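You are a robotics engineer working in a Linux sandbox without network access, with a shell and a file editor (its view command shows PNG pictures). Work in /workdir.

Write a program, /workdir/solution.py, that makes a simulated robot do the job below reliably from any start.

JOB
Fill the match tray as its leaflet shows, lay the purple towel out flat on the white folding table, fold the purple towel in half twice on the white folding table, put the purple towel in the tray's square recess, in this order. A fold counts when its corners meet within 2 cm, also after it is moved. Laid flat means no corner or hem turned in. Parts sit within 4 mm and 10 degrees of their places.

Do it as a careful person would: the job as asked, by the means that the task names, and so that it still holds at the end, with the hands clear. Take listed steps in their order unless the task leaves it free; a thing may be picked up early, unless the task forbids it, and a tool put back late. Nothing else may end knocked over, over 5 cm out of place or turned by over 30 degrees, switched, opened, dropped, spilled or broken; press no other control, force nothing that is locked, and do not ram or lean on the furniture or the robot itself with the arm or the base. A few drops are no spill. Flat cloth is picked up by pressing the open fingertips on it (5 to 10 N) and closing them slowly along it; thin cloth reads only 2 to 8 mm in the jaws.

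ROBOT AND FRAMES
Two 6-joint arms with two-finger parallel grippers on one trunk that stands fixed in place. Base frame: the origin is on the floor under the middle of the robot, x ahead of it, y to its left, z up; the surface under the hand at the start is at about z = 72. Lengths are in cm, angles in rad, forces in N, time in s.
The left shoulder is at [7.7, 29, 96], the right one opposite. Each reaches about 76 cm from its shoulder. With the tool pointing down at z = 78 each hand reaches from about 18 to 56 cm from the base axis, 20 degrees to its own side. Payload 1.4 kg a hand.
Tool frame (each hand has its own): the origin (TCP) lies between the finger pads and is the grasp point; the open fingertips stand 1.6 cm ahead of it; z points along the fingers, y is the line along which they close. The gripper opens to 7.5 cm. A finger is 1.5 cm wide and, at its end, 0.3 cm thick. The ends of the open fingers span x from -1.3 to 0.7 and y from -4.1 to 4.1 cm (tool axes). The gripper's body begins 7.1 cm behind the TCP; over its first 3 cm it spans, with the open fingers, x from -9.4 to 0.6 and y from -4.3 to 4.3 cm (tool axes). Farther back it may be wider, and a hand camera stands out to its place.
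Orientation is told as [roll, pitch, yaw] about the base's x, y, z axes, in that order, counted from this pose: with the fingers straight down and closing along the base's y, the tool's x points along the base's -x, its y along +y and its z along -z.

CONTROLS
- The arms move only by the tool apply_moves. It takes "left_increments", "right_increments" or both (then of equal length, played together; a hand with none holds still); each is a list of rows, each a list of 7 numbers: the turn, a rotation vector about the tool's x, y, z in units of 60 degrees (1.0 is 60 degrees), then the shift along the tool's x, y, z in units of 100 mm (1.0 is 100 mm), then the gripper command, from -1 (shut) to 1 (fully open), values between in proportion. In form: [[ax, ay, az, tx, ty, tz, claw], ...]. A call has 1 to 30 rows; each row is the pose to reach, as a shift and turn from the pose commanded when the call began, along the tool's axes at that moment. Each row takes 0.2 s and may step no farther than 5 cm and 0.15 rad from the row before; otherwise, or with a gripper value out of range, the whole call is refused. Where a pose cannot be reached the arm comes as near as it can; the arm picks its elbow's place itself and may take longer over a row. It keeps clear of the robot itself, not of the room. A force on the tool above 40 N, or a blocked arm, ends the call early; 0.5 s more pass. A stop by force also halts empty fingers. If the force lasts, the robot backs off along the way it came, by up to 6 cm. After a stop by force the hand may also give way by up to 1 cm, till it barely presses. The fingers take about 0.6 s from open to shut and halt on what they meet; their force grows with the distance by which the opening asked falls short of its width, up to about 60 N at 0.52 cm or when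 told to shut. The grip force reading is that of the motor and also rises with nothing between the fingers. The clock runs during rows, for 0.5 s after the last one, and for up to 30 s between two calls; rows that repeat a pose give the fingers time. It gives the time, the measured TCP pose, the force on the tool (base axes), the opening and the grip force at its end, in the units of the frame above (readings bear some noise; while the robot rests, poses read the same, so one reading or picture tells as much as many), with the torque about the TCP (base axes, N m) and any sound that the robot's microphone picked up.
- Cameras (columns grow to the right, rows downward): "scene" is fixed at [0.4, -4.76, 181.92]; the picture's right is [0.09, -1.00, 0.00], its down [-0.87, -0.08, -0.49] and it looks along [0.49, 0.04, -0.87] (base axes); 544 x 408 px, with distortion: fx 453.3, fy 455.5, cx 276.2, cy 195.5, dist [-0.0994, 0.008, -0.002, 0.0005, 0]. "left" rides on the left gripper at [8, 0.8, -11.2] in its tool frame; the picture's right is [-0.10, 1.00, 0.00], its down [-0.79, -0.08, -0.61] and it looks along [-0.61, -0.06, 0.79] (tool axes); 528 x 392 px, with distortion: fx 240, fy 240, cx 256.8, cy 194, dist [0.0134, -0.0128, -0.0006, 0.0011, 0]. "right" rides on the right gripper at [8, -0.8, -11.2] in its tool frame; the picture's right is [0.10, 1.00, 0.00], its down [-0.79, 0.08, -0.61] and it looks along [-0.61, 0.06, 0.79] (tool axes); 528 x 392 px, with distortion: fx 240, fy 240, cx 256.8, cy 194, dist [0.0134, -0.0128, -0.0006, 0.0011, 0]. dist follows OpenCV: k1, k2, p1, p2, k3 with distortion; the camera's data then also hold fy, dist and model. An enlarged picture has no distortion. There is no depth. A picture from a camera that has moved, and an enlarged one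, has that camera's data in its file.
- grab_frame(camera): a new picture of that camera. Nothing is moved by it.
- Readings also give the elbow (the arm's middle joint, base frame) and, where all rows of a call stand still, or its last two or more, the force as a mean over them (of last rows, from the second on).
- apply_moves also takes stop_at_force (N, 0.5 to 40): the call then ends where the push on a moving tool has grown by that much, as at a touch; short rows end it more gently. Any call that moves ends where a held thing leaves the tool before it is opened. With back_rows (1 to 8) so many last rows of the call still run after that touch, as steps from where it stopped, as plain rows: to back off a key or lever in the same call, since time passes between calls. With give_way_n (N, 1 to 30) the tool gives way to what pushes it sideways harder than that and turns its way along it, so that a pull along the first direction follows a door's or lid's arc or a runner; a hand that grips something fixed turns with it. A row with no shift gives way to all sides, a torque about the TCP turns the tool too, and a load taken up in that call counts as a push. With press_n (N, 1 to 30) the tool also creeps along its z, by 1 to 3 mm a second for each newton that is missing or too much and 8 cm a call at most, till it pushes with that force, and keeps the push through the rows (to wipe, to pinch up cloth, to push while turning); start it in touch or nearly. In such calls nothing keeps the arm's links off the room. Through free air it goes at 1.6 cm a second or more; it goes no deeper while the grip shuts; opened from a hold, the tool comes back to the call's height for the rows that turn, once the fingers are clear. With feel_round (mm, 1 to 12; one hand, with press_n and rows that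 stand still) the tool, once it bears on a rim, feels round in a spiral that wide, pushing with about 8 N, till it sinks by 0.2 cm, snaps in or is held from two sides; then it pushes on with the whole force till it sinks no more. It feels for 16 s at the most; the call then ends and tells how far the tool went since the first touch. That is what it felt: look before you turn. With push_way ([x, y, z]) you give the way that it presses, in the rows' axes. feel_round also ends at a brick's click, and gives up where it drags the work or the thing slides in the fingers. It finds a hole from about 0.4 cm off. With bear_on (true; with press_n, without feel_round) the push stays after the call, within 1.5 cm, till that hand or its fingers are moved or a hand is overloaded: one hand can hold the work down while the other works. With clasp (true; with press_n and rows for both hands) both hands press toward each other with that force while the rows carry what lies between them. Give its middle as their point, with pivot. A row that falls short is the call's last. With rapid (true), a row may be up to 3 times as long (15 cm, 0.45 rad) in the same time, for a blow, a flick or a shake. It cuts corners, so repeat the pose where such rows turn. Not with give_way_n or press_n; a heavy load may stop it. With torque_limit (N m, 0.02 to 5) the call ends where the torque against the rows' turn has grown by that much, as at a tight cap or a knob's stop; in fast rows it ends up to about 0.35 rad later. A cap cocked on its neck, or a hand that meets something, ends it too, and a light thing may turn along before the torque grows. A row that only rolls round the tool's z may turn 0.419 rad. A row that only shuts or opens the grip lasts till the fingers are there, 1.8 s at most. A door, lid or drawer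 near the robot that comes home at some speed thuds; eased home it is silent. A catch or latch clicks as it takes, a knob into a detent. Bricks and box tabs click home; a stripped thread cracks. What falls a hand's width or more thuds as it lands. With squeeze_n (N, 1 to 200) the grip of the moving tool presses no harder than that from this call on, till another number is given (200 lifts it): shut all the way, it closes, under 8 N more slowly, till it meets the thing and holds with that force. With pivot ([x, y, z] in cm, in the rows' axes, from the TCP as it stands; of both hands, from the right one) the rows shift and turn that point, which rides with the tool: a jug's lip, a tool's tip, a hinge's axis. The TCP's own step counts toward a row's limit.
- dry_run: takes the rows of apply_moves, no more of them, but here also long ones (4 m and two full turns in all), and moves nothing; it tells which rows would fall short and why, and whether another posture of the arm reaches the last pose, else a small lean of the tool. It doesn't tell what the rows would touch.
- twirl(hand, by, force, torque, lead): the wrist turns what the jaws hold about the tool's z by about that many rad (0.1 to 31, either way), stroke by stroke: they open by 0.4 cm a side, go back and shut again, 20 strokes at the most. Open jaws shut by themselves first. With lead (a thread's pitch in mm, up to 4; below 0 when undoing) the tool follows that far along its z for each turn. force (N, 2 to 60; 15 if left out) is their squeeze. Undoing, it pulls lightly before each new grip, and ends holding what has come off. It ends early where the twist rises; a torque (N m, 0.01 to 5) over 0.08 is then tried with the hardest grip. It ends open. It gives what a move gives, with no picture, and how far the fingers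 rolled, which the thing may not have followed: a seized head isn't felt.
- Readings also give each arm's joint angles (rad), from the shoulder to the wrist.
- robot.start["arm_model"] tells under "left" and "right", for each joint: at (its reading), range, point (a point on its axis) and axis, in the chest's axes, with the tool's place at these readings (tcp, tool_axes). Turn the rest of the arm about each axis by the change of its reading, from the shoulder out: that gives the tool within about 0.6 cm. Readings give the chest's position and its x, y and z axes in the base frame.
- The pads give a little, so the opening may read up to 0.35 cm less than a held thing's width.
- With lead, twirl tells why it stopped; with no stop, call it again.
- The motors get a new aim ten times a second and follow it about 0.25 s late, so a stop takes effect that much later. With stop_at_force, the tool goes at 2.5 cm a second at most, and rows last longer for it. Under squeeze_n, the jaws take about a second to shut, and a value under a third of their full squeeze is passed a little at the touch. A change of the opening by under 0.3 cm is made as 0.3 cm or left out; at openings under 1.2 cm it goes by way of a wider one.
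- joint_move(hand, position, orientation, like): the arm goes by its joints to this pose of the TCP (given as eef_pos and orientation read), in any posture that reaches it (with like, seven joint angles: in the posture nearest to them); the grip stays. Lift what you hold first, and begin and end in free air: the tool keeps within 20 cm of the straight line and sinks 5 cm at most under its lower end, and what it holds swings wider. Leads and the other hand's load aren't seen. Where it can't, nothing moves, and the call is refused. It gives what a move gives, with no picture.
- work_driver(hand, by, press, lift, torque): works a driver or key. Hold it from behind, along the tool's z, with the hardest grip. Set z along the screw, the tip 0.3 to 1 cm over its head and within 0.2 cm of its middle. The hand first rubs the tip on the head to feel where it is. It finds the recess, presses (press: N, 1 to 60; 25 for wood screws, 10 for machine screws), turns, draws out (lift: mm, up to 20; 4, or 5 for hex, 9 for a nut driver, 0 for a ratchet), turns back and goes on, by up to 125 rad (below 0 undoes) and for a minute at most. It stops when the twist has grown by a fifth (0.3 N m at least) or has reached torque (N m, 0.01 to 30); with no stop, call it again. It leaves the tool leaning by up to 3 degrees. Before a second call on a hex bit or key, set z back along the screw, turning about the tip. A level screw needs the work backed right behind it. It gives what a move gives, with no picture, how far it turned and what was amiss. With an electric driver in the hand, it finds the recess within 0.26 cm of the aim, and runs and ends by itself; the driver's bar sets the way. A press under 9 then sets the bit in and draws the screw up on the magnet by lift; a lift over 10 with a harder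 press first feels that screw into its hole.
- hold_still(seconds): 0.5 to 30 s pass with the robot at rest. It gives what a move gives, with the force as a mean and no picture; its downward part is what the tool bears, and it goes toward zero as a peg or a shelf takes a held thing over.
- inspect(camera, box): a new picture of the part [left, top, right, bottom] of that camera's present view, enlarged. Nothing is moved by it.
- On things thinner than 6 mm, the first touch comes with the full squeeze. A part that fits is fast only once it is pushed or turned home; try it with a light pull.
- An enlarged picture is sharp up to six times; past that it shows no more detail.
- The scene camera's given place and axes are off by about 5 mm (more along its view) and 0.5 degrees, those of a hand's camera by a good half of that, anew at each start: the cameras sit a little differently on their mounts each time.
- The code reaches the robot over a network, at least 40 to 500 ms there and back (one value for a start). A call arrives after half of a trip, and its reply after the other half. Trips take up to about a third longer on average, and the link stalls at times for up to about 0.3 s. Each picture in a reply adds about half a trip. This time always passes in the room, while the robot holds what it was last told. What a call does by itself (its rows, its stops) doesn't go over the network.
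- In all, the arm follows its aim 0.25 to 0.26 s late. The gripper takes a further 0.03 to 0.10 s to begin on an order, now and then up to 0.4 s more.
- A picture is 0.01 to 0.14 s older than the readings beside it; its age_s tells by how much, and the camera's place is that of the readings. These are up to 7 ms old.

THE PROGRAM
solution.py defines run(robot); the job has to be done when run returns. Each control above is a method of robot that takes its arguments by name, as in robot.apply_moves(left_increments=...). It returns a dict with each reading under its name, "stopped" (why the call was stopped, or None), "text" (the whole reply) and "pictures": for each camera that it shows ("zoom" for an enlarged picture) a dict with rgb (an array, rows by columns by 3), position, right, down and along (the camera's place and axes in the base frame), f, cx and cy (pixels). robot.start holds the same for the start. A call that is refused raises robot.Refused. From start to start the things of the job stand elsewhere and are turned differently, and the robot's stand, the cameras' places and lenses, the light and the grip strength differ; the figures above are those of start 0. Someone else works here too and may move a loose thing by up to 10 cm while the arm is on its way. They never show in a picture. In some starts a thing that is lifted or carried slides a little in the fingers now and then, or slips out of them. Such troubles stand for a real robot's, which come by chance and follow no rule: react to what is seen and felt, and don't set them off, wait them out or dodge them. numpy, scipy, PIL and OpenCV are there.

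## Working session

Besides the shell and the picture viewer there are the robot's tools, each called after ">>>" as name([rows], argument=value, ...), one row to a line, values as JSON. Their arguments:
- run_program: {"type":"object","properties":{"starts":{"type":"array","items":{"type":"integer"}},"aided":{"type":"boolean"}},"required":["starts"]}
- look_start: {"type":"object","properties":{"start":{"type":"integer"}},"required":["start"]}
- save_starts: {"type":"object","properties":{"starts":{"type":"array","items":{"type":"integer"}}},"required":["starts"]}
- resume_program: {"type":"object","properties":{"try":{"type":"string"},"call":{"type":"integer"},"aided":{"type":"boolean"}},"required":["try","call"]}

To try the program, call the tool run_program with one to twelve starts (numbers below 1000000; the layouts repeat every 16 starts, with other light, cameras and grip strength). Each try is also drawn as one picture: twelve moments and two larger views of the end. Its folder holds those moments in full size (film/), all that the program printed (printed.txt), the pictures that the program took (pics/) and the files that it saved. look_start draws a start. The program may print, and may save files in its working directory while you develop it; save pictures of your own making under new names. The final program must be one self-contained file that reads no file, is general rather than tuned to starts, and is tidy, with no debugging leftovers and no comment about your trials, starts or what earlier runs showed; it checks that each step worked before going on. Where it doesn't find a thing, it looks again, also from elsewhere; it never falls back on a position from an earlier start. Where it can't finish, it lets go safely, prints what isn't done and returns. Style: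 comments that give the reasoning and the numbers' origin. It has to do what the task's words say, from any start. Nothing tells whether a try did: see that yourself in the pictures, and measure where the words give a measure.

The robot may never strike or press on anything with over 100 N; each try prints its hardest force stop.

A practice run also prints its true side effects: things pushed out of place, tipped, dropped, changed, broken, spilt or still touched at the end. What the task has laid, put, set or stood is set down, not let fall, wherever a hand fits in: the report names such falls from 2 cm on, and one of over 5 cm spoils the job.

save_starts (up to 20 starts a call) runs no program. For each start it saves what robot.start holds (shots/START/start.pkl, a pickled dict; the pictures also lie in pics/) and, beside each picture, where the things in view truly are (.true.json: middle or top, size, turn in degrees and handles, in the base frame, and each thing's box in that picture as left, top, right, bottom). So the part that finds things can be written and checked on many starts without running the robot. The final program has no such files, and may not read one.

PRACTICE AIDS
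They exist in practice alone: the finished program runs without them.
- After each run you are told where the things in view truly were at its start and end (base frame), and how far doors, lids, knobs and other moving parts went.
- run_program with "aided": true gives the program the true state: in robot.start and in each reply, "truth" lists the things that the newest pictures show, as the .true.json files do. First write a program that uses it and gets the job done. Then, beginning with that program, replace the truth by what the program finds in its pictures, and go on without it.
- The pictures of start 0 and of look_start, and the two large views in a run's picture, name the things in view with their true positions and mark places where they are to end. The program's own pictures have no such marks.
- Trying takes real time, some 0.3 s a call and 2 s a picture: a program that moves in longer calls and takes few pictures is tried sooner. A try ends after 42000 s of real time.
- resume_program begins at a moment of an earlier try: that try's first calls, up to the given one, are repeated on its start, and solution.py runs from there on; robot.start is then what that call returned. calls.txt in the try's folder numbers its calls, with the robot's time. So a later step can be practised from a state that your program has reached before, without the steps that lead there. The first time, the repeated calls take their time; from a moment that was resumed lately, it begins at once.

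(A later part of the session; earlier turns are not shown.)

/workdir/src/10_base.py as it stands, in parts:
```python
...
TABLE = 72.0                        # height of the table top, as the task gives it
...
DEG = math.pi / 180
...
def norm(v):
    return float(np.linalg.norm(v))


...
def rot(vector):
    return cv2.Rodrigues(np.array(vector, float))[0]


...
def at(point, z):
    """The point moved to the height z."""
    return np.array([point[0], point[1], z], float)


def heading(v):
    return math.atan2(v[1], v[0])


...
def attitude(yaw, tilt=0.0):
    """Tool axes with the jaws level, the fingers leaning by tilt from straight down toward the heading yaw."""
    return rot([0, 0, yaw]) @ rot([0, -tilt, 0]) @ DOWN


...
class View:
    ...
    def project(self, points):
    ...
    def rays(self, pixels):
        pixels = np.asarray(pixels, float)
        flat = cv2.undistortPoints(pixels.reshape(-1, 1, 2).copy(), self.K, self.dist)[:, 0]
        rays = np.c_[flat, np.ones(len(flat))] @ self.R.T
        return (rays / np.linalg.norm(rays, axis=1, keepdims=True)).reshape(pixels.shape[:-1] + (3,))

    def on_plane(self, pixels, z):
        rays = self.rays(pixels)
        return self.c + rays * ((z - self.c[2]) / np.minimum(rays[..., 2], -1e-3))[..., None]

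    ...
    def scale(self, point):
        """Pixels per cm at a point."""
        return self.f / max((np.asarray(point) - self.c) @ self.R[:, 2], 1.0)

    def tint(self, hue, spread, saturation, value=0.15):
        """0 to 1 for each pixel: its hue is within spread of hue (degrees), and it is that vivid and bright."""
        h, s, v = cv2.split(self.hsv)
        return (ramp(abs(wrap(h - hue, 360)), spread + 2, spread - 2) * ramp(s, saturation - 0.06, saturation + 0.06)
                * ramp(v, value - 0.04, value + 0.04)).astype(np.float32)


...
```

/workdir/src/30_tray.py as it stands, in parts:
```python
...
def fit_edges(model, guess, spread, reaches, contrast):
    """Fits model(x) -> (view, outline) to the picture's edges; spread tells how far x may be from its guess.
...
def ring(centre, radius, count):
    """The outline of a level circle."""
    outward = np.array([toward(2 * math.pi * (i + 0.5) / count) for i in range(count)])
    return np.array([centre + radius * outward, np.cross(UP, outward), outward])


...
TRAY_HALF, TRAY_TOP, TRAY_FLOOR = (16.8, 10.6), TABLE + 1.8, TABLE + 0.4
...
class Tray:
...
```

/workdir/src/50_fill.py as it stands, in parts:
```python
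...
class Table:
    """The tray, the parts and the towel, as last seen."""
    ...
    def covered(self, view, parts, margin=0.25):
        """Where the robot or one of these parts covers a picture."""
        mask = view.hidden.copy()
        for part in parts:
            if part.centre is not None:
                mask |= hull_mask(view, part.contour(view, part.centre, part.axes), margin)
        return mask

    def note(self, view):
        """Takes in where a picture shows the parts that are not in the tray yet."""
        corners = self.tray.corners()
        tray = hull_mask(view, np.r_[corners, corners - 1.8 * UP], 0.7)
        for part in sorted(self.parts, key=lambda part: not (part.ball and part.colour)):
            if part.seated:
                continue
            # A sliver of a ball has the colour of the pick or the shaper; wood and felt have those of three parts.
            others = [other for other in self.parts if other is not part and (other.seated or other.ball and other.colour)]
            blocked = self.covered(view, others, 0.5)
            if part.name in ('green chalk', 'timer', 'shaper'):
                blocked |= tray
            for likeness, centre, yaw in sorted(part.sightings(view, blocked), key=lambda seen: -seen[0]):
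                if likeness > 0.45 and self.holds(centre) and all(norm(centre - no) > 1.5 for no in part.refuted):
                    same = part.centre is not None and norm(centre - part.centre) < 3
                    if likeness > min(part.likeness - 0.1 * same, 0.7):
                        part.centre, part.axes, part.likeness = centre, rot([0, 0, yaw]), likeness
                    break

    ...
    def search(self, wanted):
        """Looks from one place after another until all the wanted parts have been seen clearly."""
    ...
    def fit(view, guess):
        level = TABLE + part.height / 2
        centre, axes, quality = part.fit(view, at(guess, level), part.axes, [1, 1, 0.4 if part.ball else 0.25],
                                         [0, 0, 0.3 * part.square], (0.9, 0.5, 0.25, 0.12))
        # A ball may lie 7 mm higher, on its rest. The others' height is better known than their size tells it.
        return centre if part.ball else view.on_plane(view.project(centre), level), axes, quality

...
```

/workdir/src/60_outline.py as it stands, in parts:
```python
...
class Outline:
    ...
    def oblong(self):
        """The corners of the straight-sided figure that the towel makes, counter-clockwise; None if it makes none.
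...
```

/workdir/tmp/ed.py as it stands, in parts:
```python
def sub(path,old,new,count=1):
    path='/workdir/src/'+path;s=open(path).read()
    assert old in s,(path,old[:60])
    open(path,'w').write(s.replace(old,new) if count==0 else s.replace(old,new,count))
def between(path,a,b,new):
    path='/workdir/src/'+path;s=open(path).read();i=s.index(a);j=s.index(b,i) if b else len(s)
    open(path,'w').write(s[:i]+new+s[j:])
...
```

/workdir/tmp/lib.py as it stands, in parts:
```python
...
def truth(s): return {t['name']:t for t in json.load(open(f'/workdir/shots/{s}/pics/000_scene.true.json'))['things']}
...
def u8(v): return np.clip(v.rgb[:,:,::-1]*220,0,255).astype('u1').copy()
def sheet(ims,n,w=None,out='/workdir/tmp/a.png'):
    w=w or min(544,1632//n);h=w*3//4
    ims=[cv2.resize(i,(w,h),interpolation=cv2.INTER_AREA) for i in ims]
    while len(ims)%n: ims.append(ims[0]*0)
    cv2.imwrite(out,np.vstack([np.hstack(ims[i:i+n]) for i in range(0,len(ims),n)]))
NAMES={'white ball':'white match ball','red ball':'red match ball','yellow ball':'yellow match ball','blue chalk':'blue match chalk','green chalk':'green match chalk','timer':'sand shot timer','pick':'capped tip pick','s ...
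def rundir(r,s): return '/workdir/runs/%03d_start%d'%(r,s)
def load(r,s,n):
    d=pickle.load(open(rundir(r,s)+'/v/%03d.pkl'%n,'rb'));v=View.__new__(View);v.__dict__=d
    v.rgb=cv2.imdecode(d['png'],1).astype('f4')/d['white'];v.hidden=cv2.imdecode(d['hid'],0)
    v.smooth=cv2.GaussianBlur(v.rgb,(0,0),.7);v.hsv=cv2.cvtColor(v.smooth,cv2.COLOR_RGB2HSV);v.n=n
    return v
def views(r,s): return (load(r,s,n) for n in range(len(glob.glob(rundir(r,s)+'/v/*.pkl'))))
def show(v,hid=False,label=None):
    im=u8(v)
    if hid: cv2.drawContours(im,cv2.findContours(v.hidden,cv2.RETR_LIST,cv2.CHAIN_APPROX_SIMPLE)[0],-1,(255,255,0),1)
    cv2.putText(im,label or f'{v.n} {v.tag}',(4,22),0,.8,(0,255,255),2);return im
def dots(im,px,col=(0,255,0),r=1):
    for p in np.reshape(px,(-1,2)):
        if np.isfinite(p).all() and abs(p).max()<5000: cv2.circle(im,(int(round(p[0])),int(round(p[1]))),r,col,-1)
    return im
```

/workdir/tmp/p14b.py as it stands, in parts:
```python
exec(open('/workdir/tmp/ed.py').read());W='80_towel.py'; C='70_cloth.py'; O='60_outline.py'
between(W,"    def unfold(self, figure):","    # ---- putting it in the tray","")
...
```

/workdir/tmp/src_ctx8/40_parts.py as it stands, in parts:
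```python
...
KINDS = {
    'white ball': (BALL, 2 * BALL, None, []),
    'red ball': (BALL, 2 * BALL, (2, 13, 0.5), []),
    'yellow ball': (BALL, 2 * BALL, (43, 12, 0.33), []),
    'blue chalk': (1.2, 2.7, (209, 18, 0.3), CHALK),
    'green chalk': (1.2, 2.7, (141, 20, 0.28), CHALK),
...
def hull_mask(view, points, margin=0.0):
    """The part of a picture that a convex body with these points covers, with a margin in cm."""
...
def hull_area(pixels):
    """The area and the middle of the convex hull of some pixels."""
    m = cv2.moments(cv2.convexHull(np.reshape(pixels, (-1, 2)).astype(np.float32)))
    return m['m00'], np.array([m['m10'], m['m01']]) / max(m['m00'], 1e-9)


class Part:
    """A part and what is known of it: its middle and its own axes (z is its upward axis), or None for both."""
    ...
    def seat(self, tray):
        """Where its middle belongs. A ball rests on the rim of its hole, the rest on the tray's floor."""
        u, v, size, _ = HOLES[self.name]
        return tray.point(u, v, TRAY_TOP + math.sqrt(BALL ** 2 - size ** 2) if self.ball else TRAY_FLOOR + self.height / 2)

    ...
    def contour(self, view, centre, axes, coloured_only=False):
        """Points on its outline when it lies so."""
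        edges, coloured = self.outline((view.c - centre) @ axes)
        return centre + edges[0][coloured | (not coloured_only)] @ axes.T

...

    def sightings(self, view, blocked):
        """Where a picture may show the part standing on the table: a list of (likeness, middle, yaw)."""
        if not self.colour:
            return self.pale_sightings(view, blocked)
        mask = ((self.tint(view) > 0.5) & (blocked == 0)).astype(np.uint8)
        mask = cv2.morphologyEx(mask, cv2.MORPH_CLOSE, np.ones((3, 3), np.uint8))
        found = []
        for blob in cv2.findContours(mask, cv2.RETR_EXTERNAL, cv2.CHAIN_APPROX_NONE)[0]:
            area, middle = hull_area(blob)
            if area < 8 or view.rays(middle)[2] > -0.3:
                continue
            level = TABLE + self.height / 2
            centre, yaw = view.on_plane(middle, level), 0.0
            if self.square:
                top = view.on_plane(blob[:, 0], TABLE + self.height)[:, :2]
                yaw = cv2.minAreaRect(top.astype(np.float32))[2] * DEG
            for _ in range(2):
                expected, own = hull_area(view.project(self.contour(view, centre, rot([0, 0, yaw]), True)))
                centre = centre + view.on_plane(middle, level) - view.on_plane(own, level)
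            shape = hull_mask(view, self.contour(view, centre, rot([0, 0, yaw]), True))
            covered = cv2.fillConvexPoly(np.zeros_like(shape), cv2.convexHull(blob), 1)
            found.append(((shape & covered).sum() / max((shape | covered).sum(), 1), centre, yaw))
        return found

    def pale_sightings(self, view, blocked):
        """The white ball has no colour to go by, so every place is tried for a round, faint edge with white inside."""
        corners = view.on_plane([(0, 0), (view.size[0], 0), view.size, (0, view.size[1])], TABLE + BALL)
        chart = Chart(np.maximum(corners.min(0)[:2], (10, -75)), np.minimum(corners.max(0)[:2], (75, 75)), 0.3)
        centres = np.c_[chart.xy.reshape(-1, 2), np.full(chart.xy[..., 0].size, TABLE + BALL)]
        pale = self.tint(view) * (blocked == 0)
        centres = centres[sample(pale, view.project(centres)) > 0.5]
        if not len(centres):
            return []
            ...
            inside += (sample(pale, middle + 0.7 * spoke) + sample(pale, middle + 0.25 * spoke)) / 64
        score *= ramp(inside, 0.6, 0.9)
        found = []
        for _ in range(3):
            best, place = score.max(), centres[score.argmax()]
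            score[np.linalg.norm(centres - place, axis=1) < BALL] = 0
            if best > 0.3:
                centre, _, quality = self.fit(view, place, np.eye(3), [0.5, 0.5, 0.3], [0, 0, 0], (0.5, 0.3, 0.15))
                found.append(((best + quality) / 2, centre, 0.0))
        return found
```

```bash
cd /workdir && ls runs | tr '\n' ' ' | fold -w 200; cat > tmp/sc.py <<'E'
exec(open('/workdir/tmp/lib.py').read())
import re
rows=[]
for d in sorted(glob.glob('/workdir/runs/0%s_start*'%sys.argv[1])):
    r,s=map(int,re.findall(r'(\d+)_start(\d+)',d)[0])
    txt=open(d+'/dev.txt').read()
    print(s,re.findall(r'p(\d+)\] check_seated (\w+)',txt))
E
python3 tmp/sc.py 26 | head -5; grep -n "check_seated" runs/026_start121/dev.txt
```

```text
002_start1 003_start9 004_start0 004_start3 004_start9 005_start4 005_start9 006_start4 006_start5 007_start0 007_start12 007_start2 007_start3 007_start5 007_start7 008_start0 008_start3 008_start7 0
08_start9 009_start7 010_start0 010_start11 010_start12 010_start14 010_start20 010_start21 010_start28 010_start3 010_start4 010_start5 010_start7 010_start9 011_start0 011_start1 011_start11 011_sta
rt20 011_start21 011_start28 011_start3 011_start5 011_start6 011_start7 011_start8 011_start9 012_start4 013_start0 013_start1 013_start10 013_start11 013_start12 013_start13 013_start14 013_start15 
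013_start3 013_start4 013_start6 013_start8 014_start12 014_start4 015_start0 015_start1 015_start10 015_start11 015_start13 015_start20 015_start21 015_start3 015_start6 015_start7 015_start8 015_sta
rt9 016_start10 017_start10 018_start10 019_start10 020_start10 021_start10 022_start10 023_start10 024_start101 024_start103 024_start104 024_start105 024_start106 024_start107 024_start108 024_start
110 024_start111 024_start96 024_start97 024_start99 025_start10 026_start112 026_start113 026_start115 026_start116 026_start117 026_start118 026_start119 026_start121 026_start123 026_start124 026_s
tart125 026_start126 028_start126 029_start126 030_start126 031_start126 032_start126 033_start126 034_start126 035_start126 036_start126 037_start126 038_start126 039_start126 112 [('17', 'True'), ('21', 'True'), ('25', 'True'), ('30', 'True'), ('35', 'True'), ('44', 'True'), ('56', 'True'), ('61', 'True')]
113 [('18', 'True'), ('22', 'True'), ('26', 'True'), ('31', 'True'), ('40', 'True'), ('45', 'True'), ('50', 'True'), ('57', 'True')]
115 [('18', 'True'), ('22', 'True'), ('26', 'True'), ('33', 'True'), ('38', 'True'), ('45', 'True'), ('50', 'True'), ('55', 'True'), ('139', 'True'), ('139', 'True'), ('139', 'True'), ('139', 'True'), ('139', 'True'), ('139', 'True'), ('139', 'True'), ('139', 'True')]
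116 [('18', 'True'), ('22', 'True'), ('26', 'True'), ('31', 'True'), ('40', 'True'), ('45', 'True'), ('50', 'True'), ('55', 'True'), ('102', 'True'), ('102', 'True'), ('102', 'True'), ('102', 'True'), ('102', 'True'), ('102', 'True'), ('102', 'True'), ('102', 'True')]
117 [('17', 'True'), ('21', 'True'), ('25', 'True'), ('32', 'True'), ('37', 'True'), ('42', 'True'), ('47', 'True'), ('52', 'True')]
21:[  77.2  233 p17] check_seated True true off [ 0.    0.   -0.05] 1
30:[  97.4  290 p21] check_seated True true off [ 0.    0.   -0.05] 26
39:[ 122.1  358 p25] check_seated True true off [ 0.    0.   -0.05] 1
50:[ 161.6  484 p30] check_seated True true off [-0.1   0.1  -0.05] 0
61:[ 200.5  609 p35] check_seated True true off [-0.1  -0.1  -0.05] 0
76:[ 245.6  784 p42] check_seated True true off [0.  0.1 0. ] 0
87:[ 277.4  904 p47] check_seated True true off [-0.1  0.   0. ] 0
98:[ 312.6 1047 p52] check_seated True true off [-0.1  0.   0.5] 46
420:[ 992.2 4929 p148] check_seated True true off [ 0.    0.   -0.05] 1
423:[ 992.2 4929 p148] check_seated True true off [ 0.    0.   -0.05] 26
426:[ 992.2 4929 p148] check_seated True true off [ 0.    0.   -0.05] 1
428:[ 992.2 4929 p148] check_seated True true off [-0.1   0.1  -0.05] 0
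430:[ 992.2 4929 p148] check_seated True true off [-0.1  -0.1  -0.05] 0
432:[ 992.2 4929 p148] check_seated True true off [0.  0.1 0. ] 0
434:[ 992.2 4929 p148] check_seated True true off [-0.1  0.   0. ] 0
436:[ 992.2 4929 p148] check_seated True true off [-0.1  0.   0.5] 46
```

```bash
cd /workdir && sed -n 86,99p runs/026_start121/dev.txt; python3 - <<'E'
exec(open('/workdir/tmp/lib.py').read())
sheet([show(load(26,121,n)) for n in (48,49,50,51,147)]+[show(load(26,116,54))],3)
E
```

```text
[ 277.4  904 p47] fit q 0.833 dc [ 0.   -0.28  0.07] dR [ 0.12 -0.06 -0.02]
[ 277.4  904 p47] check_seated True true off [-0.1  0.   0. ] 0
[ 277.4  905 p47] plan shaper cost 2.845 right take yaw/tilt 30.0 22.0 seat put 74.744 22.0
[ 282.2  919 p48]    pfit shaper q 0.887 d [ 0.37  0.29 -0.51]
[ 282.2  920 p49]    pfit shaper q 0.952 d [0.04 0.05 0.03]
[ 282.2  920 p49] close_look True [ 59.85 -11.07  73.5 ] vs truth [0.05 0.33 0.  ]
[ 287.8  941 p49] take_part [ 0.2  -0.    1.71] gap 2.71
[ 291.2  956 p50] fit q 1.0 dc [ 0.03 -0.01 -0.01] dR [-0.15  0.2   0.04]
[ 293.3  965 p51] fit q 0.361 dc [-0.  0. -0.] dR [ 0.05  0.   -0.14]
[ 293.3  965 p51] sight_seat foot off [-0.38 -0.61  1.31] true [-0.5  -0.55  1.95] lean [ 4.01 13.36]
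[ 310.1 1036 p51] seat_in_pocket True foot z -0.68 F [-1.7 -0.2  1.5]
[ 312.6 1047 p52] fit q 0.528 dc [ 0.01 -0.    0.  ] dR [-0.03 -0.    0.1 ]
[ 312.6 1047 p52] check_seated True true off [-0.1  0.   0.5] 46
[ 331.1 1095 p54] find_site [41. 17. 72.] -8.0
```

View /workdir/tmp/a.png

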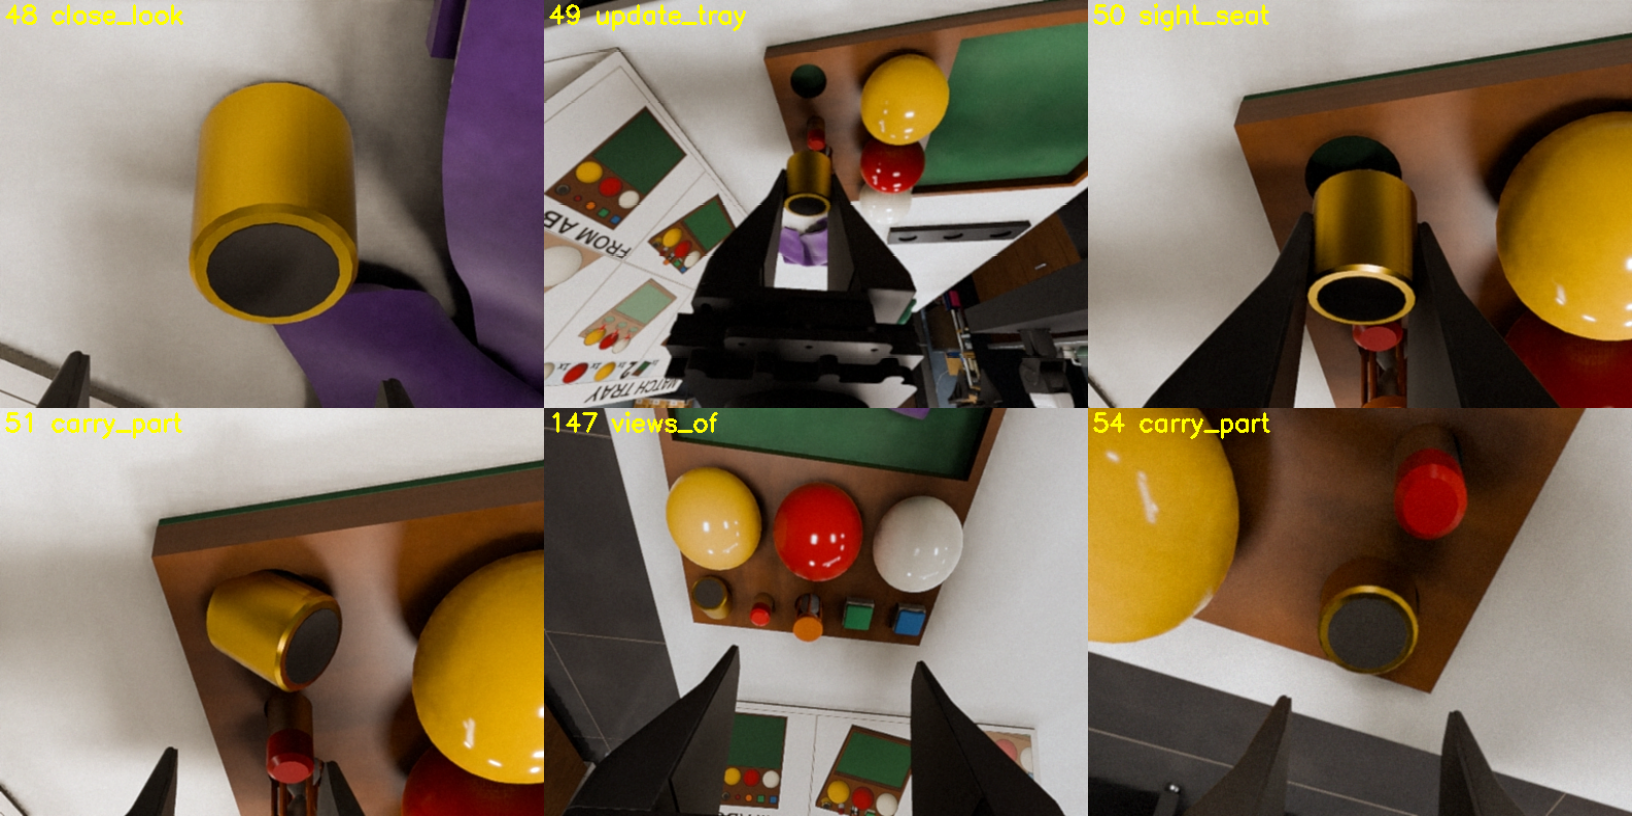

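```bash
cd /workdir && cat > tmp/sc.py <<'E'
exec(open('/workdir/tmp/lib.py').read())
import re
ORDER=None
def cases(run):
  for d in sorted(glob.glob('/workdir/runs/%03d_start*'%run)):
    r,s=map(int,re.findall(r'(\d+)_start(\d+)',d)[0]);name=None;k=0;last=None
    for line in open(d+'/dev.txt'):
        m=re.search(r'\] plan (\w+ \w+|\w+) cost',line)
        if m: name=m.group(1)
        m=re.search(r'p(\d+)\] check_seated (\w+) true off (\[.*\]|None) (\S+)',line)
        if m:
            n=int(m.group(1))-1;v=load(r,s,n)
            if v.tag=='carry_part':
                if 'ball' not in name: yield r,s,v,name,m.group(3),m.group(4)
            elif n!=last:
                for nm in list(KINDS)[3:]: yield r,s,v,nm,'review',''
            last=n
def top_fit(part,view,seat,axes):
    top=at(seat,TRAY_FLOOR+part.prisms[0][2]);half=part.prisms[0][0]
    edges=oblong(top,(half,half),.25,heading(axes[:,0])) if part.square else ring(top,half,36)
    def model(x): return view,edges+np.array([1,0,0])[:,None,None]*at(x,0)
    x,q=fit_edges(model,np.zeros(2),np.full(2,.3),(.25,.15,.1),lambda i,o,d:np.linalg.norm(i-o,axis=-1))
    return x,q
if __name__=='__main__':
  out={}
  for run in eval(sys.argv[1]):
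   for r,s,v,name,off,tilt in cases(run):
    T=v.truth['wooden match tray'];tray=Tray(*T['centre'][:2],(T['yaw']+90)*DEG);table=Table(None,tray)
    part=None
    for p in table.parts:
        p.centre,p.axes=p.seat(tray),tray.axes;p.seated=part is None or off=='review'
        if p.name==name: part=p
    w=copy.copy(v);w.hidden=table.covered(v,[p for p in table.parts if p.seated],.35)
    f,q0=tray.fit(w,.012,.6,(1.0,.6,.35,.2,.12));f.hidden=v.hidden
    c,_,q=part.fit(f,part.centre,part.axes,[.5,.5,.05],[0,0,0],(.5,.3,.15))
    x,q2=top_fit(part,f,part.centre,part.axes)
    out.setdefault((name,off=='review'),[]).append('%d/%d/%d:%.2f,%.2f|%.2f,%.2f%s'%(r,s,v.n,norm((c-part.centre)[:2]),q,norm(x),q2,'*' if tilt not in('0','1','2','3','') else ''))
  for k,x in out.items(): print(k,' '.join(y.split(':')[1] if '*' not in y else y for y in x))
E
python3 tmp/sc.py "[24,26]"
```

```text
('blue chalk', False) 0.10,0.62|0.04,0.75 0.05,0.57|0.09,0.83 0.26,0.49|0.21,0.72 0.18,0.55|0.15,0.75 0.21,0.52|0.17,0.75 0.15,0.58|0.06,0.53 0.27,0.55|0.20,0.75 0.24,0.46|0.21,0.75 0.22,0.52|0.16,0.75 0.08,0.60|0.09,0.64 0.28,0.52|0.21,0.75 0.08,0.62|0.04,0.75 0.28,0.57|0.21,0.75 0.23,0.43|0.22,0.75 0.17,0.60|0.10,0.67 0.25,0.45|0.22,0.75 0.24,0.60|0.15,0.75 0.25,0.52|0.20,0.75 0.12,0.62|0.10,0.78 0.29,0.60|0.21,0.75 0.08,0.55|0.09,0.53 0.16,0.46|0.16,0.72 0.16,0.51|0.12,0.75 0.20,0.55|0.15,0.75
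('green chalk', False) 0.27,0.51|0.17,0.50 0.23,0.48|0.19,0.75 0.10,0.49|0.08,0.58 0.23,0.57|0.04,0.44 0.15,0.51|0.07,0.78 0.09,0.45|0.12,0.83 0.25,0.62|0.05,0.72 0.08,0.58|0.08,0.58 0.12,0.51|0.15,0.58 0.28,0.63|0.16,0.53 0.27,0.40|0.19,0.75 0.11,0.40|0.13,0.61 0.25,0.48|0.10,0.61 0.11,0.51|0.06,0.47 0.13,0.46|0.10,0.61 0.18,0.57|0.04,0.69 0.12,0.49|0.02,0.50 0.12,0.52|0.10,0.67 0.15,0.57|0.02,0.53 0.24,0.60|0.02,0.44 0.19,0.49|0.14,0.53 0.24,0.63|0.11,0.53 0.22,0.55|0.13,0.75 0.06,0.54|0.06,0.75
('timer', False) 0.03,0.33|0.06,0.75 0.12,0.36|0.16,0.78 0.12,0.38|0.10,0.72 0.27,0.45|0.14,0.83 0.72,0.26|0.11,0.89 0.46,0.33|0.20,0.92 0.14,0.30|0.16,0.78 0.69,0.25|0.08,0.89 0.20,0.46|0.13,0.83 0.18,0.45|0.16,0.81 0.04,0.34|0.02,0.69 0.50,0.30|0.19,0.92 0.20,0.49|0.18,0.92 0.35,0.37|0.14,0.56 0.54,0.25|0.11,0.94 0.07,0.38|0.03,0.78 0.12,0.36|0.10,0.67 0.08,0.39|0.08,0.72 0.06,0.38|0.08,0.75 0.24,0.47|0.15,0.92 0.62,0.42|0.22,0.58 0.12,0.26|0.19,0.72 0.23,0.47|0.20,0.83 0.11,0.45|0.07,0.83
('pick', False) 0.06,0.49|0.14,0.86 0.06,0.49|0.13,0.94 0.16,0.61|0.09,0.83 0.26,0.56|0.11,0.81 0.13,0.55|0.01,0.83 0.08,0.51|0.13,0.89 0.06,0.47|0.10,0.94 0.11,0.55|0.14,0.92 0.08,0.44|0.14,0.92 0.09,0.52|0.12,0.92 0.04,0.48|0.09,0.92 0.06,0.51|0.12,0.97 0.05,0.52|0.19,0.86 0.06,0.47|0.17,0.89 0.03,0.43|0.17,0.78 0.05,0.49|0.14,0.89 0.06,0.54|0.14,0.89 0.10,0.53|0.12,0.94 0.13,0.59|0.11,0.72 0.13,0.53|0.06,0.64 0.04,0.44|0.09,0.78 0.09,0.62|0.14,0.89 0.03,0.48|0.09,0.89
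('shaper', False) 0.12,0.39|0.13,0.67 0.23,0.45|0.12,0.89 0.09,0.21|0.15,0.56 0.03,0.29|0.04,0.64 0.07,0.32|0.06,0.69 0.12,0.42|0.11,0.81 0.17,0.50|0.17,0.47 0.22,0.34|0.12,0.44 0.05,0.27|0.17,0.50 0.04,0.44|0.09,0.61 0.07,0.27|0.02,0.86 0.06,0.35|0.04,0.44 0.17,0.35|0.07,0.72 0.22,0.39|0.13,0.78 0.13,0.45|0.17,0.44 0.12,0.44|0.11,0.81 0.28,0.26|0.06,0.64 0.11,0.48|0.12,0.78 26/121/51:0.69,0.21|0.43,0.19* 0.08,0.29|0.06,0.47 0.19,0.44|0.13,0.58 0.06,0.27|0.10,0.50 0.13,0.50|0.14,0.67
('blue chalk', True) 0.14,0.61|0.13,0.97 0.12,0.65|0.12,0.92 0.13,0.65|0.15,0.94 0.15,0.68|0.13,0.97 0.07,0.70|0.07,0.94 0.14,0.68|0.15,0.97 0.15,0.61|0.15,0.94 0.18,0.65|0.14,0.64 0.08,0.59|0.09,0.83 0.10,0.68|0.11,0.94
('green chalk', True) 0.05,0.62|0.09,0.81 0.01,0.64|0.05,0.83 0.03,0.59|0.06,0.94 0.13,0.66|0.16,0.83 0.09,0.62|0.09,0.89 0.04,0.64|0.07,0.81 0.07,0.62|0.10,0.64 0.05,0.55|0.08,0.64 0.10,0.65|0.15,0.58 0.08,0.61|0.09,0.86
('timer', True) 0.07,0.51|0.09,0.92 0.19,0.47|0.16,0.92 0.27,0.50|0.12,0.89 0.11,0.50|0.11,0.92 0.20,0.41|0.09,0.94 0.16,0.53|0.10,0.94 0.08,0.41|0.10,0.97 0.03,0.47|0.07,0.81 0.16,0.42|0.12,1.00 0.11,0.46|0.08,0.89
('pick', True) 0.03,0.59|0.09,1.00 0.07,0.53|0.12,0.89 0.07,0.59|0.03,0.81 0.05,0.59|0.11,1.00 0.03,0.63|0.12,1.00 0.05,0.69|0.06,0.83 0.05,0.56|0.09,0.86 0.16,0.59|0.03,0.86 0.04,0.55|0.13,0.89 0.05,0.57|0.05,1.00
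('shaper', True) 0.18,0.40|0.18,0.67 0.21,0.42|0.11,0.72 0.34,0.42|0.08,0.75 0.26,0.42|0.16,0.72 0.52,0.53|0.13,0.89 0.29,0.39|0.08,0.69 0.39,0.50|0.14,0.42 0.66,0.45|0.07,0.67 0.34,0.39|0.10,0.67 0.32,0.42|0.01,0.67
```

```bash
cd /workdir && cat > tmp/sl.py <<'E'
exec(open('/workdir/tmp/lib.py').read())
import re
tot=0
for run in eval(sys.argv[1]):
  for d in sorted(glob.glob('/workdir/runs/%03d_start*'%run)):
    r,s=map(int,re.findall(r'(\d+)_start(\d+)',d)[0]);name=None;L=open(d+'/dev.txt').read().split('\n')
    for k,line in enumerate(L):
        m=re.search(r'\] plan (\w+ \w+|\w+) cost',line)
        if m: name=m.group(1)
        m=re.search(r'p(\d+)\] sight_seat foot off \[(.*?)\] true \[(.*?)\] lean \[(.*?)\]',line)
        if m:
            a,b,lean=(np.array(m.group(i).split(),float) for i in (2,3,4));n=int(m.group(1))-1
            d_=pickle.load(open(rundir(r,s)+'/v/%03d.pkl'%n,'rb'));t=d_['truth'][NAMES[name]]
            res=next((x for x in L[k:] if 'seat_in_pocket' in x),'')
            tot+=1
            if norm(a-b)>.7 or abs(t.get('tilt',0)-14)>6: print(r,s,n,name,'diff',b-a,'tilt',t.get('tilt'),res[res.find('seat_in_pocket')+14:][:22])
print(tot)
E
python3 tmp/sl.py "[15,24,26]"
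```

```text
15 13 44 timer diff [ 0.39 -0.34  0.48] tilt 13  True foot z -2.001 F 
15 8 48 shaper diff [ 0.58 -0.49  0.09] tilt 13  True foot z -1.641 F 
24 108 49 shaper diff [ 0.3  -0.62  0.21] tilt 13  True foot z -1.692 F 
24 99 36 green chalk diff [0.62 0.29 0.76] tilt 13  True foot z -1.466 F 
26 112 49 pick diff [-1.41  0.39  0.17] tilt 12  False foot z 0.183 F 
26 116 48 pick diff [-0.27  0.18 -0.64] tilt 14  True foot z -0.758 F 
26 124 51 shaper diff [ 0.31 -0.62  0.32] tilt 13  True foot z -1.827 F 
225
```

```bash
cd /workdir && grep -n -A12 "plan timer" runs/015_start7/dev.txt | cut -c1-170 | head -24; grep -n -A12 "plan pick" runs/024_start101/dev.txt | cut -c1-170| head -24; python3 - <<'E'
exec(open('/workdir/tmp/lib.py').read())
sheet([show(load(15,7,n)) for n in (41,42,43,44,45,46)]+[show(load(24,101,n)) for n in (46,47,48,49,50,51)],4)
E
```

```text
68:[ 259.6  876 p39] plan timer cost 0.316 right take yaw/tilt 45.0 8.0 seat put -45.4 8.0
69-[ 267.7  896 p40]    pfit timer q 0.776 d [ 0.21  0.25 -0.55]
70-[ 267.7  898 p41]    pfit timer q 0.711 d [ 0.1   0.17 -0.27]
71-[ 267.7  898 p41] close_look True [33.86 -0.33 74.5 ] vs truth [-0.14  0.07  0.  ]
72-[ 273.6  912 p41] take_part [0.1  0.   2.04] gap 2.3
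73-[ 275.1  917 p41] STOPPED stopped in row 4 (right hand): the held thing left the tool; the commanded pose is now the measured one
74-[ 275.1  917 p41] PLAY STOP stopped in row 4 (right hand): the held thing left the tool; the commanded pose is now the measured one [('right', array([34.13, -0.88, 84.
75-[ 289.2  948 p44] search [('timer', np.float64(0.85), 1.7)]
76:[ 289.2  948 p44] plan timer cost 0.314 right take yaw/tilt 45.0 8.0 seat put -45.4 8.0
77-[ 292.6  956 p45]    pfit timer q 0.421 d [-0.29 -0.21  0.85]
78-[ 292.6  958 p46]    pfit timer q 0.276 d [-0.42 -0.43  1.  ]
79-[ 292.6  958 p46] close_look True [37.38  2.58 74.5 ] vs truth [-0.82 -0.82  1.3 ]
80-[ 300.6  973 p46] take_part None gap 4.0
81:[ 300.6  973 p46] plan timer cost 0.313 right take yaw/tilt 45.0 8.0 seat put -45.4 8.0
82-[ 301.8  977 p47]    pfit timer q 0.434 d [-0.38 -0.18  0.89]
83-[ 301.8  979 p48]    pfit timer q 0.263 d [-0.41 -0.47  1.16]
84-[ 301.8  979 p48] close_look True [37.28  2.78 74.5 ] vs truth [-0.92 -0.62  1.3 ]
85-[ 309.6  995 p48] take_part None gap 4.0
86:[ 309.6  996 p48] plan timer cost 0.314 right take yaw/tilt 45.0 8.0 seat put -45.4 8.0
87-[ 310.8 1001 p49]    pfit timer q 0.408 d [-0.41 -0.18  0.88]
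88-[ 310.8 1003 p50]    pfit timer q 0.224 d [-0.4  -0.45  1.18]
89-[ 310.8 1003 p50] close_look False None vs truth None
90-[ 310.8 1003 p50] take_part None gap 4.0
91-[ 431.8 1323 p64] search [('timer', np.float64(0.57), 3.0)]
82:[ 309.2  965 p45] plan pick cost 0.496 right take yaw/tilt 45.0 8.0 seat put -60.144 8.0
83-[ 316.4  981 p46]    pfit pick q 0.625 d [ 0.52  0.64 -1.28]
84-[ 316.4  982 p47]    pfit pick q 0.58 d [ 0.27  0.35 -0.7 ]
85-[ 316.4  982 p47] close_look True [30.66  1.15 74.1 ] vs truth [-0.14 -0.25  0.  ]
86-[ 324.8 1011 p47] take_part [0.16 0.   1.73] gap 1.51
87-[ 326.4 1021 p47] STOPPED stopped in row 5 (right hand): the held thing left the tool; the commanded pose is now the measured one
88-[ 326.4 1021 p47] PLAY STOP stopped in row 5 (right hand): the held thing left the tool; the commanded pose is now the measured one [('right', array([32.25,  0.76, 85.
89-[ 332.7 1052 p49] search [('pick', np.float64(0.68), 1.5)]
90:[ 332.7 1053 p49] plan pick cost 0.49 right take yaw/tilt 60.0 8.0 seat put -60.144 8.0
91-[ 342.7 1090 p50]    pfit pick q 0.23 d [ 0.01 -0.53 -0.37]
92-[ 342.7 1094 p51]    pfit pick q 0.103 d [ 0.06  0.36 -0.69]
93-[ 342.7 1094 p51] close_look False None vs truth None
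94-[ 342.7 1094 p51] take_part None gap 3.19
95-[ 465.5 1532 p65] search [('pick', 0.0, None)]
96-[ 474.5 1553 p67] search [('pick', np.float64(0.68), 1.5)]
97:[ 474.5 1553 p67] plan pick cost 0.49 right take yaw/tilt 60.0 8.0 seat put -60.144 8.0
98-[ 483.4 1573 p68]    pfit pick q 0.195 d [-0.09 -0.61 -0.18]
99-[ 483.4 1575 p69]    pfit pick q 0.092 d [ 0.11  0.38 -0.72]
100-[ 483.4 1575 p69] close_look False None vs truth None
101-[ 483.4 1575 p69] take_part None gap 3.19
102-[ 607.1 1901 p83] search [('pick', 0.0, None)]
103-[ 615.9 1925 p85] search [('pick', np.float64(0.68), 1.5)]
104:[ 615.9 1925 p85] plan pick cost 0.49 right take yaw/tilt 60.0 8.0 seat put -60.144 8.0
105-[ 625.0 1946 p86]    pfit pick q 0.23 d [-0.06 -0.61 -0.3 ]
```

View /workdir/tmp/a.png

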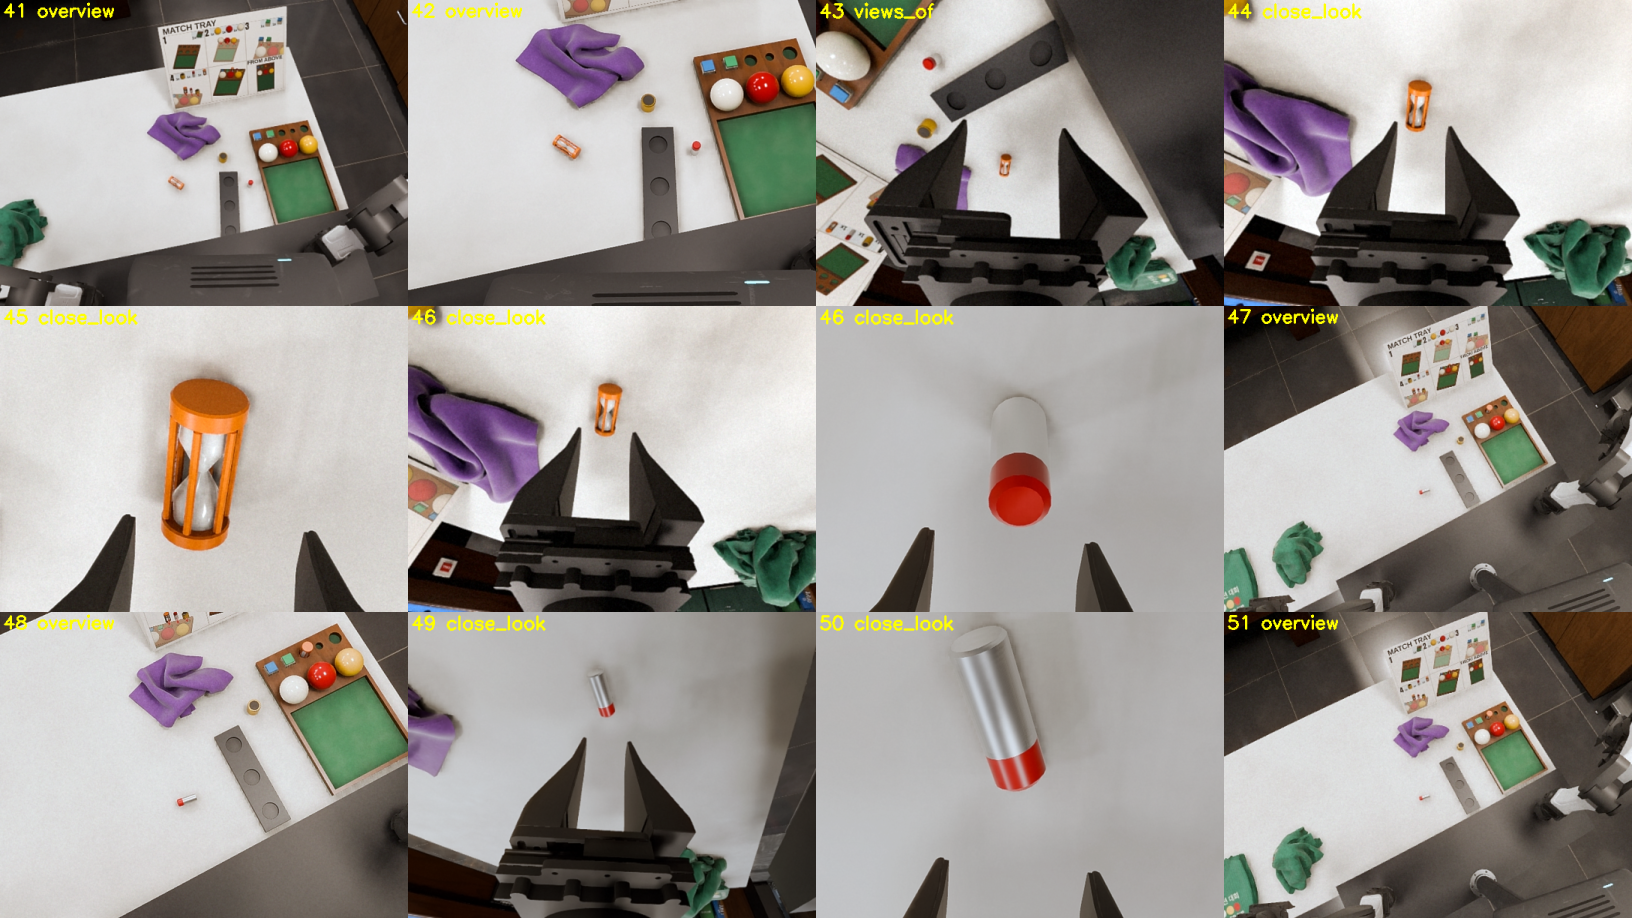

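```bash
cd /workdir && python3 - <<'E'
exec(open('/workdir/tmp/lib.py').read())
def crop(v):
    t=v.truth[NAMES['timer']];c=v.project(np.array(t['centre']));s=int(3.6*v.scale(t['centre']));im=u8(v)
    im=cv2.copyMakeBorder(im,400,400,400,400,cv2.BORDER_CONSTANT);x,y=int(c[0])+400,int(c[1])+400
    print(v.n,{k:t[k] for k in t if k in('centre','yaw','tilt','size','up','axes')})
    return im[y-s:y+s,x-s*4//3:x+s*4//3]
ims=[crop(load(15,7,n)) for n in (40,45,47)]
k=0
for v in views(26,112):
    if v.tag=='sight_seat' and norm(np.array(v.truth[NAMES['timer']]['centre'])-v.c)<16 and v.truth[NAMES['timer']]['centre'][2]>76: ims.append(crop(v));break
sheet(ims,4)
print(v.truth[NAMES['timer']])
E
```

```text
40 {'centre': [34.0, -0.4, 74.5], 'size': [2.4, 2.4, 5.0], 'yaw': -110.0, 'tilt': 0}
45 {'centre': [38.2, 3.4, 73.2], 'size': [2.4, 2.4, 5.0], 'yaw': -46.0, 'tilt': 90}
47 {'centre': [38.2, 3.4, 73.2], 'size': [2.4, 2.4, 5.0], 'yaw': -46.0, 'tilt': 90}
38 {'centre': [53.4, -30.3, 78.2], 'size': [2.4, 2.4, 5.0], 'yaw': -8.0, 'tilt': 13}
{'name': 'sand shot timer', 'centre': [53.4, -30.3, 78.2], 'size': [2.4, 2.4, 5.0], 'yaw': -8.0, 'tilt': 13, 'foot_top_z': [75.4, 81.0]}
```

View /workdir/tmp/a.png

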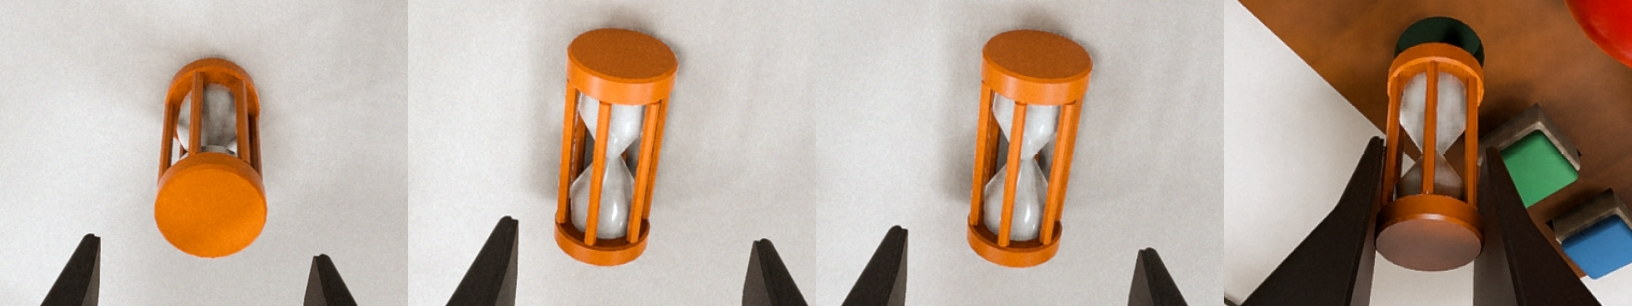

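```bash
cd /workdir && cat > tmp/p1.py <<'E'
exec(open('/workdir/tmp/ed.py').read())
W='80_towel.py'; C='70_cloth.py'; O='60_outline.py'
between(P,'''    def sightings(self, view, blocked):''','''    def pale_sightings''','''    def blobs(self, view, blocked):
        """The patches of the part's colour in a picture."""
        mask = ((self.tint(view) > 0.5) & (blocked == 0)).astype(np.uint8)
        mask = cv2.morphologyEx(mask, cv2.MORPH_CLOSE, np.ones((3, 3), np.uint8))
        return [blob for blob in cv2.findContours(mask, cv2.RETR_EXTERNAL, cv2.CHAIN_APPROX_NONE)[0]
                if hull_area(blob)[0] >= 8 and view.rays(hull_area(blob)[1])[2] < -0.3]

    def explain(self, view, blob, axes, level):
        """Puts the part, with these axes and its middle at that level, behind a patch: (likeness, middle, axes)."""
        centre = seen = view.on_plane(hull_area(blob)[1], level)
        for _ in range(2):
            centre = centre + seen - view.on_plane(hull_area(view.project(self.contour(view, centre, axes, True)))[1], level)
        shape = hull_mask(view, self.contour(view, centre, axes, True))
        covered = cv2.fillConvexPoly(np.zeros_like(shape), cv2.convexHull(blob), 1)
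        return (shape & covered).sum() / max((shape | covered).sum(), 1), centre, axes

    def sightings(self, view, blocked):
        """Where a picture may show the part standing on the table: a list of (likeness, middle, axes)."""
        if not self.colour:
            return self.pale_sightings(view, blocked)
        found = []
        for blob in self.blobs(view, blocked):
            top = view.on_plane(blob[:, 0], TABLE + self.height)[:, :2].astype(np.float32)
            axes = rot([0, 0, cv2.minAreaRect(top)[2] * DEG * self.square])
            found.append(self.explain(view, blob, axes, TABLE + self.height / 2))
        return found

    def fallen(self, view):
        """Fits the part as lying on its side, in an enlarged picture of it: (middle, axes, how much of the outline fits)."""
        level, fits = TABLE + self.half, [(None, None, 0.0)]
        for blob in sorted(self.blobs(view, view.hidden), key=cv2.contourArea)[-1:]:
            guesses = [self.explain(view, blob, attitude(turn * DEG, 90 * DEG), level) for turn in range(0, 360, 10)]
            for _, centre, axes in sorted(guesses, key=lambda guess: -guess[0])[:12]:
                fits.append(self.fit(view, centre, axes, [0.3, 0.3, 0.05], [0, 0, 0.15], (0.5, 0.25, 0.12)))
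        return max(fits, key=lambda fit: fit[2])

''')
sub(P,"found.append(((best + quality) / 2, centre, 0.0))","found.append(((best + quality) / 2, centre, np.eye(3)))")
sub(F,"for likeness, centre, yaw in sorted(part.sightings","for likeness, centre, axes in sorted(part.sightings")
sub(F,"part.centre, part.axes, part.likeness = centre, rot([0, 0, yaw]), likeness","part.centre, part.axes, part.likeness = centre, axes, likeness")
E
python3 tmp/p1.py && cat > tmp/fa.py <<'E'
exec(open('/workdir/tmp/lib.py').read())
ims=[]
for r,s,n,name in (15,7,45,'timer'),(15,7,47,'timer'),(15,7,49,'timer'),(24,101,50,'pick'),(24,101,68,'pick'),(15,7,40,'timer'),(24,101,46,'pick'),(26,121,48,'shaper'):
    v=load(r,s,n);p=Part(name);t0=time.time();c,ax,q=p.fallen(v);t=v.truth[NAMES[name]]
    print(r,s,n,name,'q %.2f'%q,c-t['centre'],round(heading(ax[:,2])/DEG),t['yaw'],t['tilt'],'%.1fs'%(time.time()-t0))
    ims.append(dots(show(v),v.project(p.contour(v,c,ax)),r=2))
sheet(ims,4)
E
python3 tmp/fa.py
```

```text
15 7 45 timer q 0.76 [ 0.12  0.07 -0.21] 44 -46.0 90 0.4s
15 7 47 timer q 0.74 [ 0.03  0.17 -0.17] -136 -46.0 90 0.4s
15 7 49 timer q 0.75 [-0.03  0.21 -0.13] -136 -46.0 90 0.4s
24 101 50 pick q 0.20 [-1.33  0.9   0.04] 9 -8.0 90 0.4s
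24 101 68 pick q 0.18 [1.54 1.39 0.03] -171 -8.0 90 0.4s
15 7 40 timer q 0.20 [ 0.78  1.11 -1.34] 40 -110.0 0 0.4s
24 101 46 pick q 0.34 [-0.05 -0.21 -1.06] 53 61.0 0 0.4s
26 121 48 shaper q 0.65 [ 0.1   0.36 -0.05] -150 -91.0 0 0.4s
```

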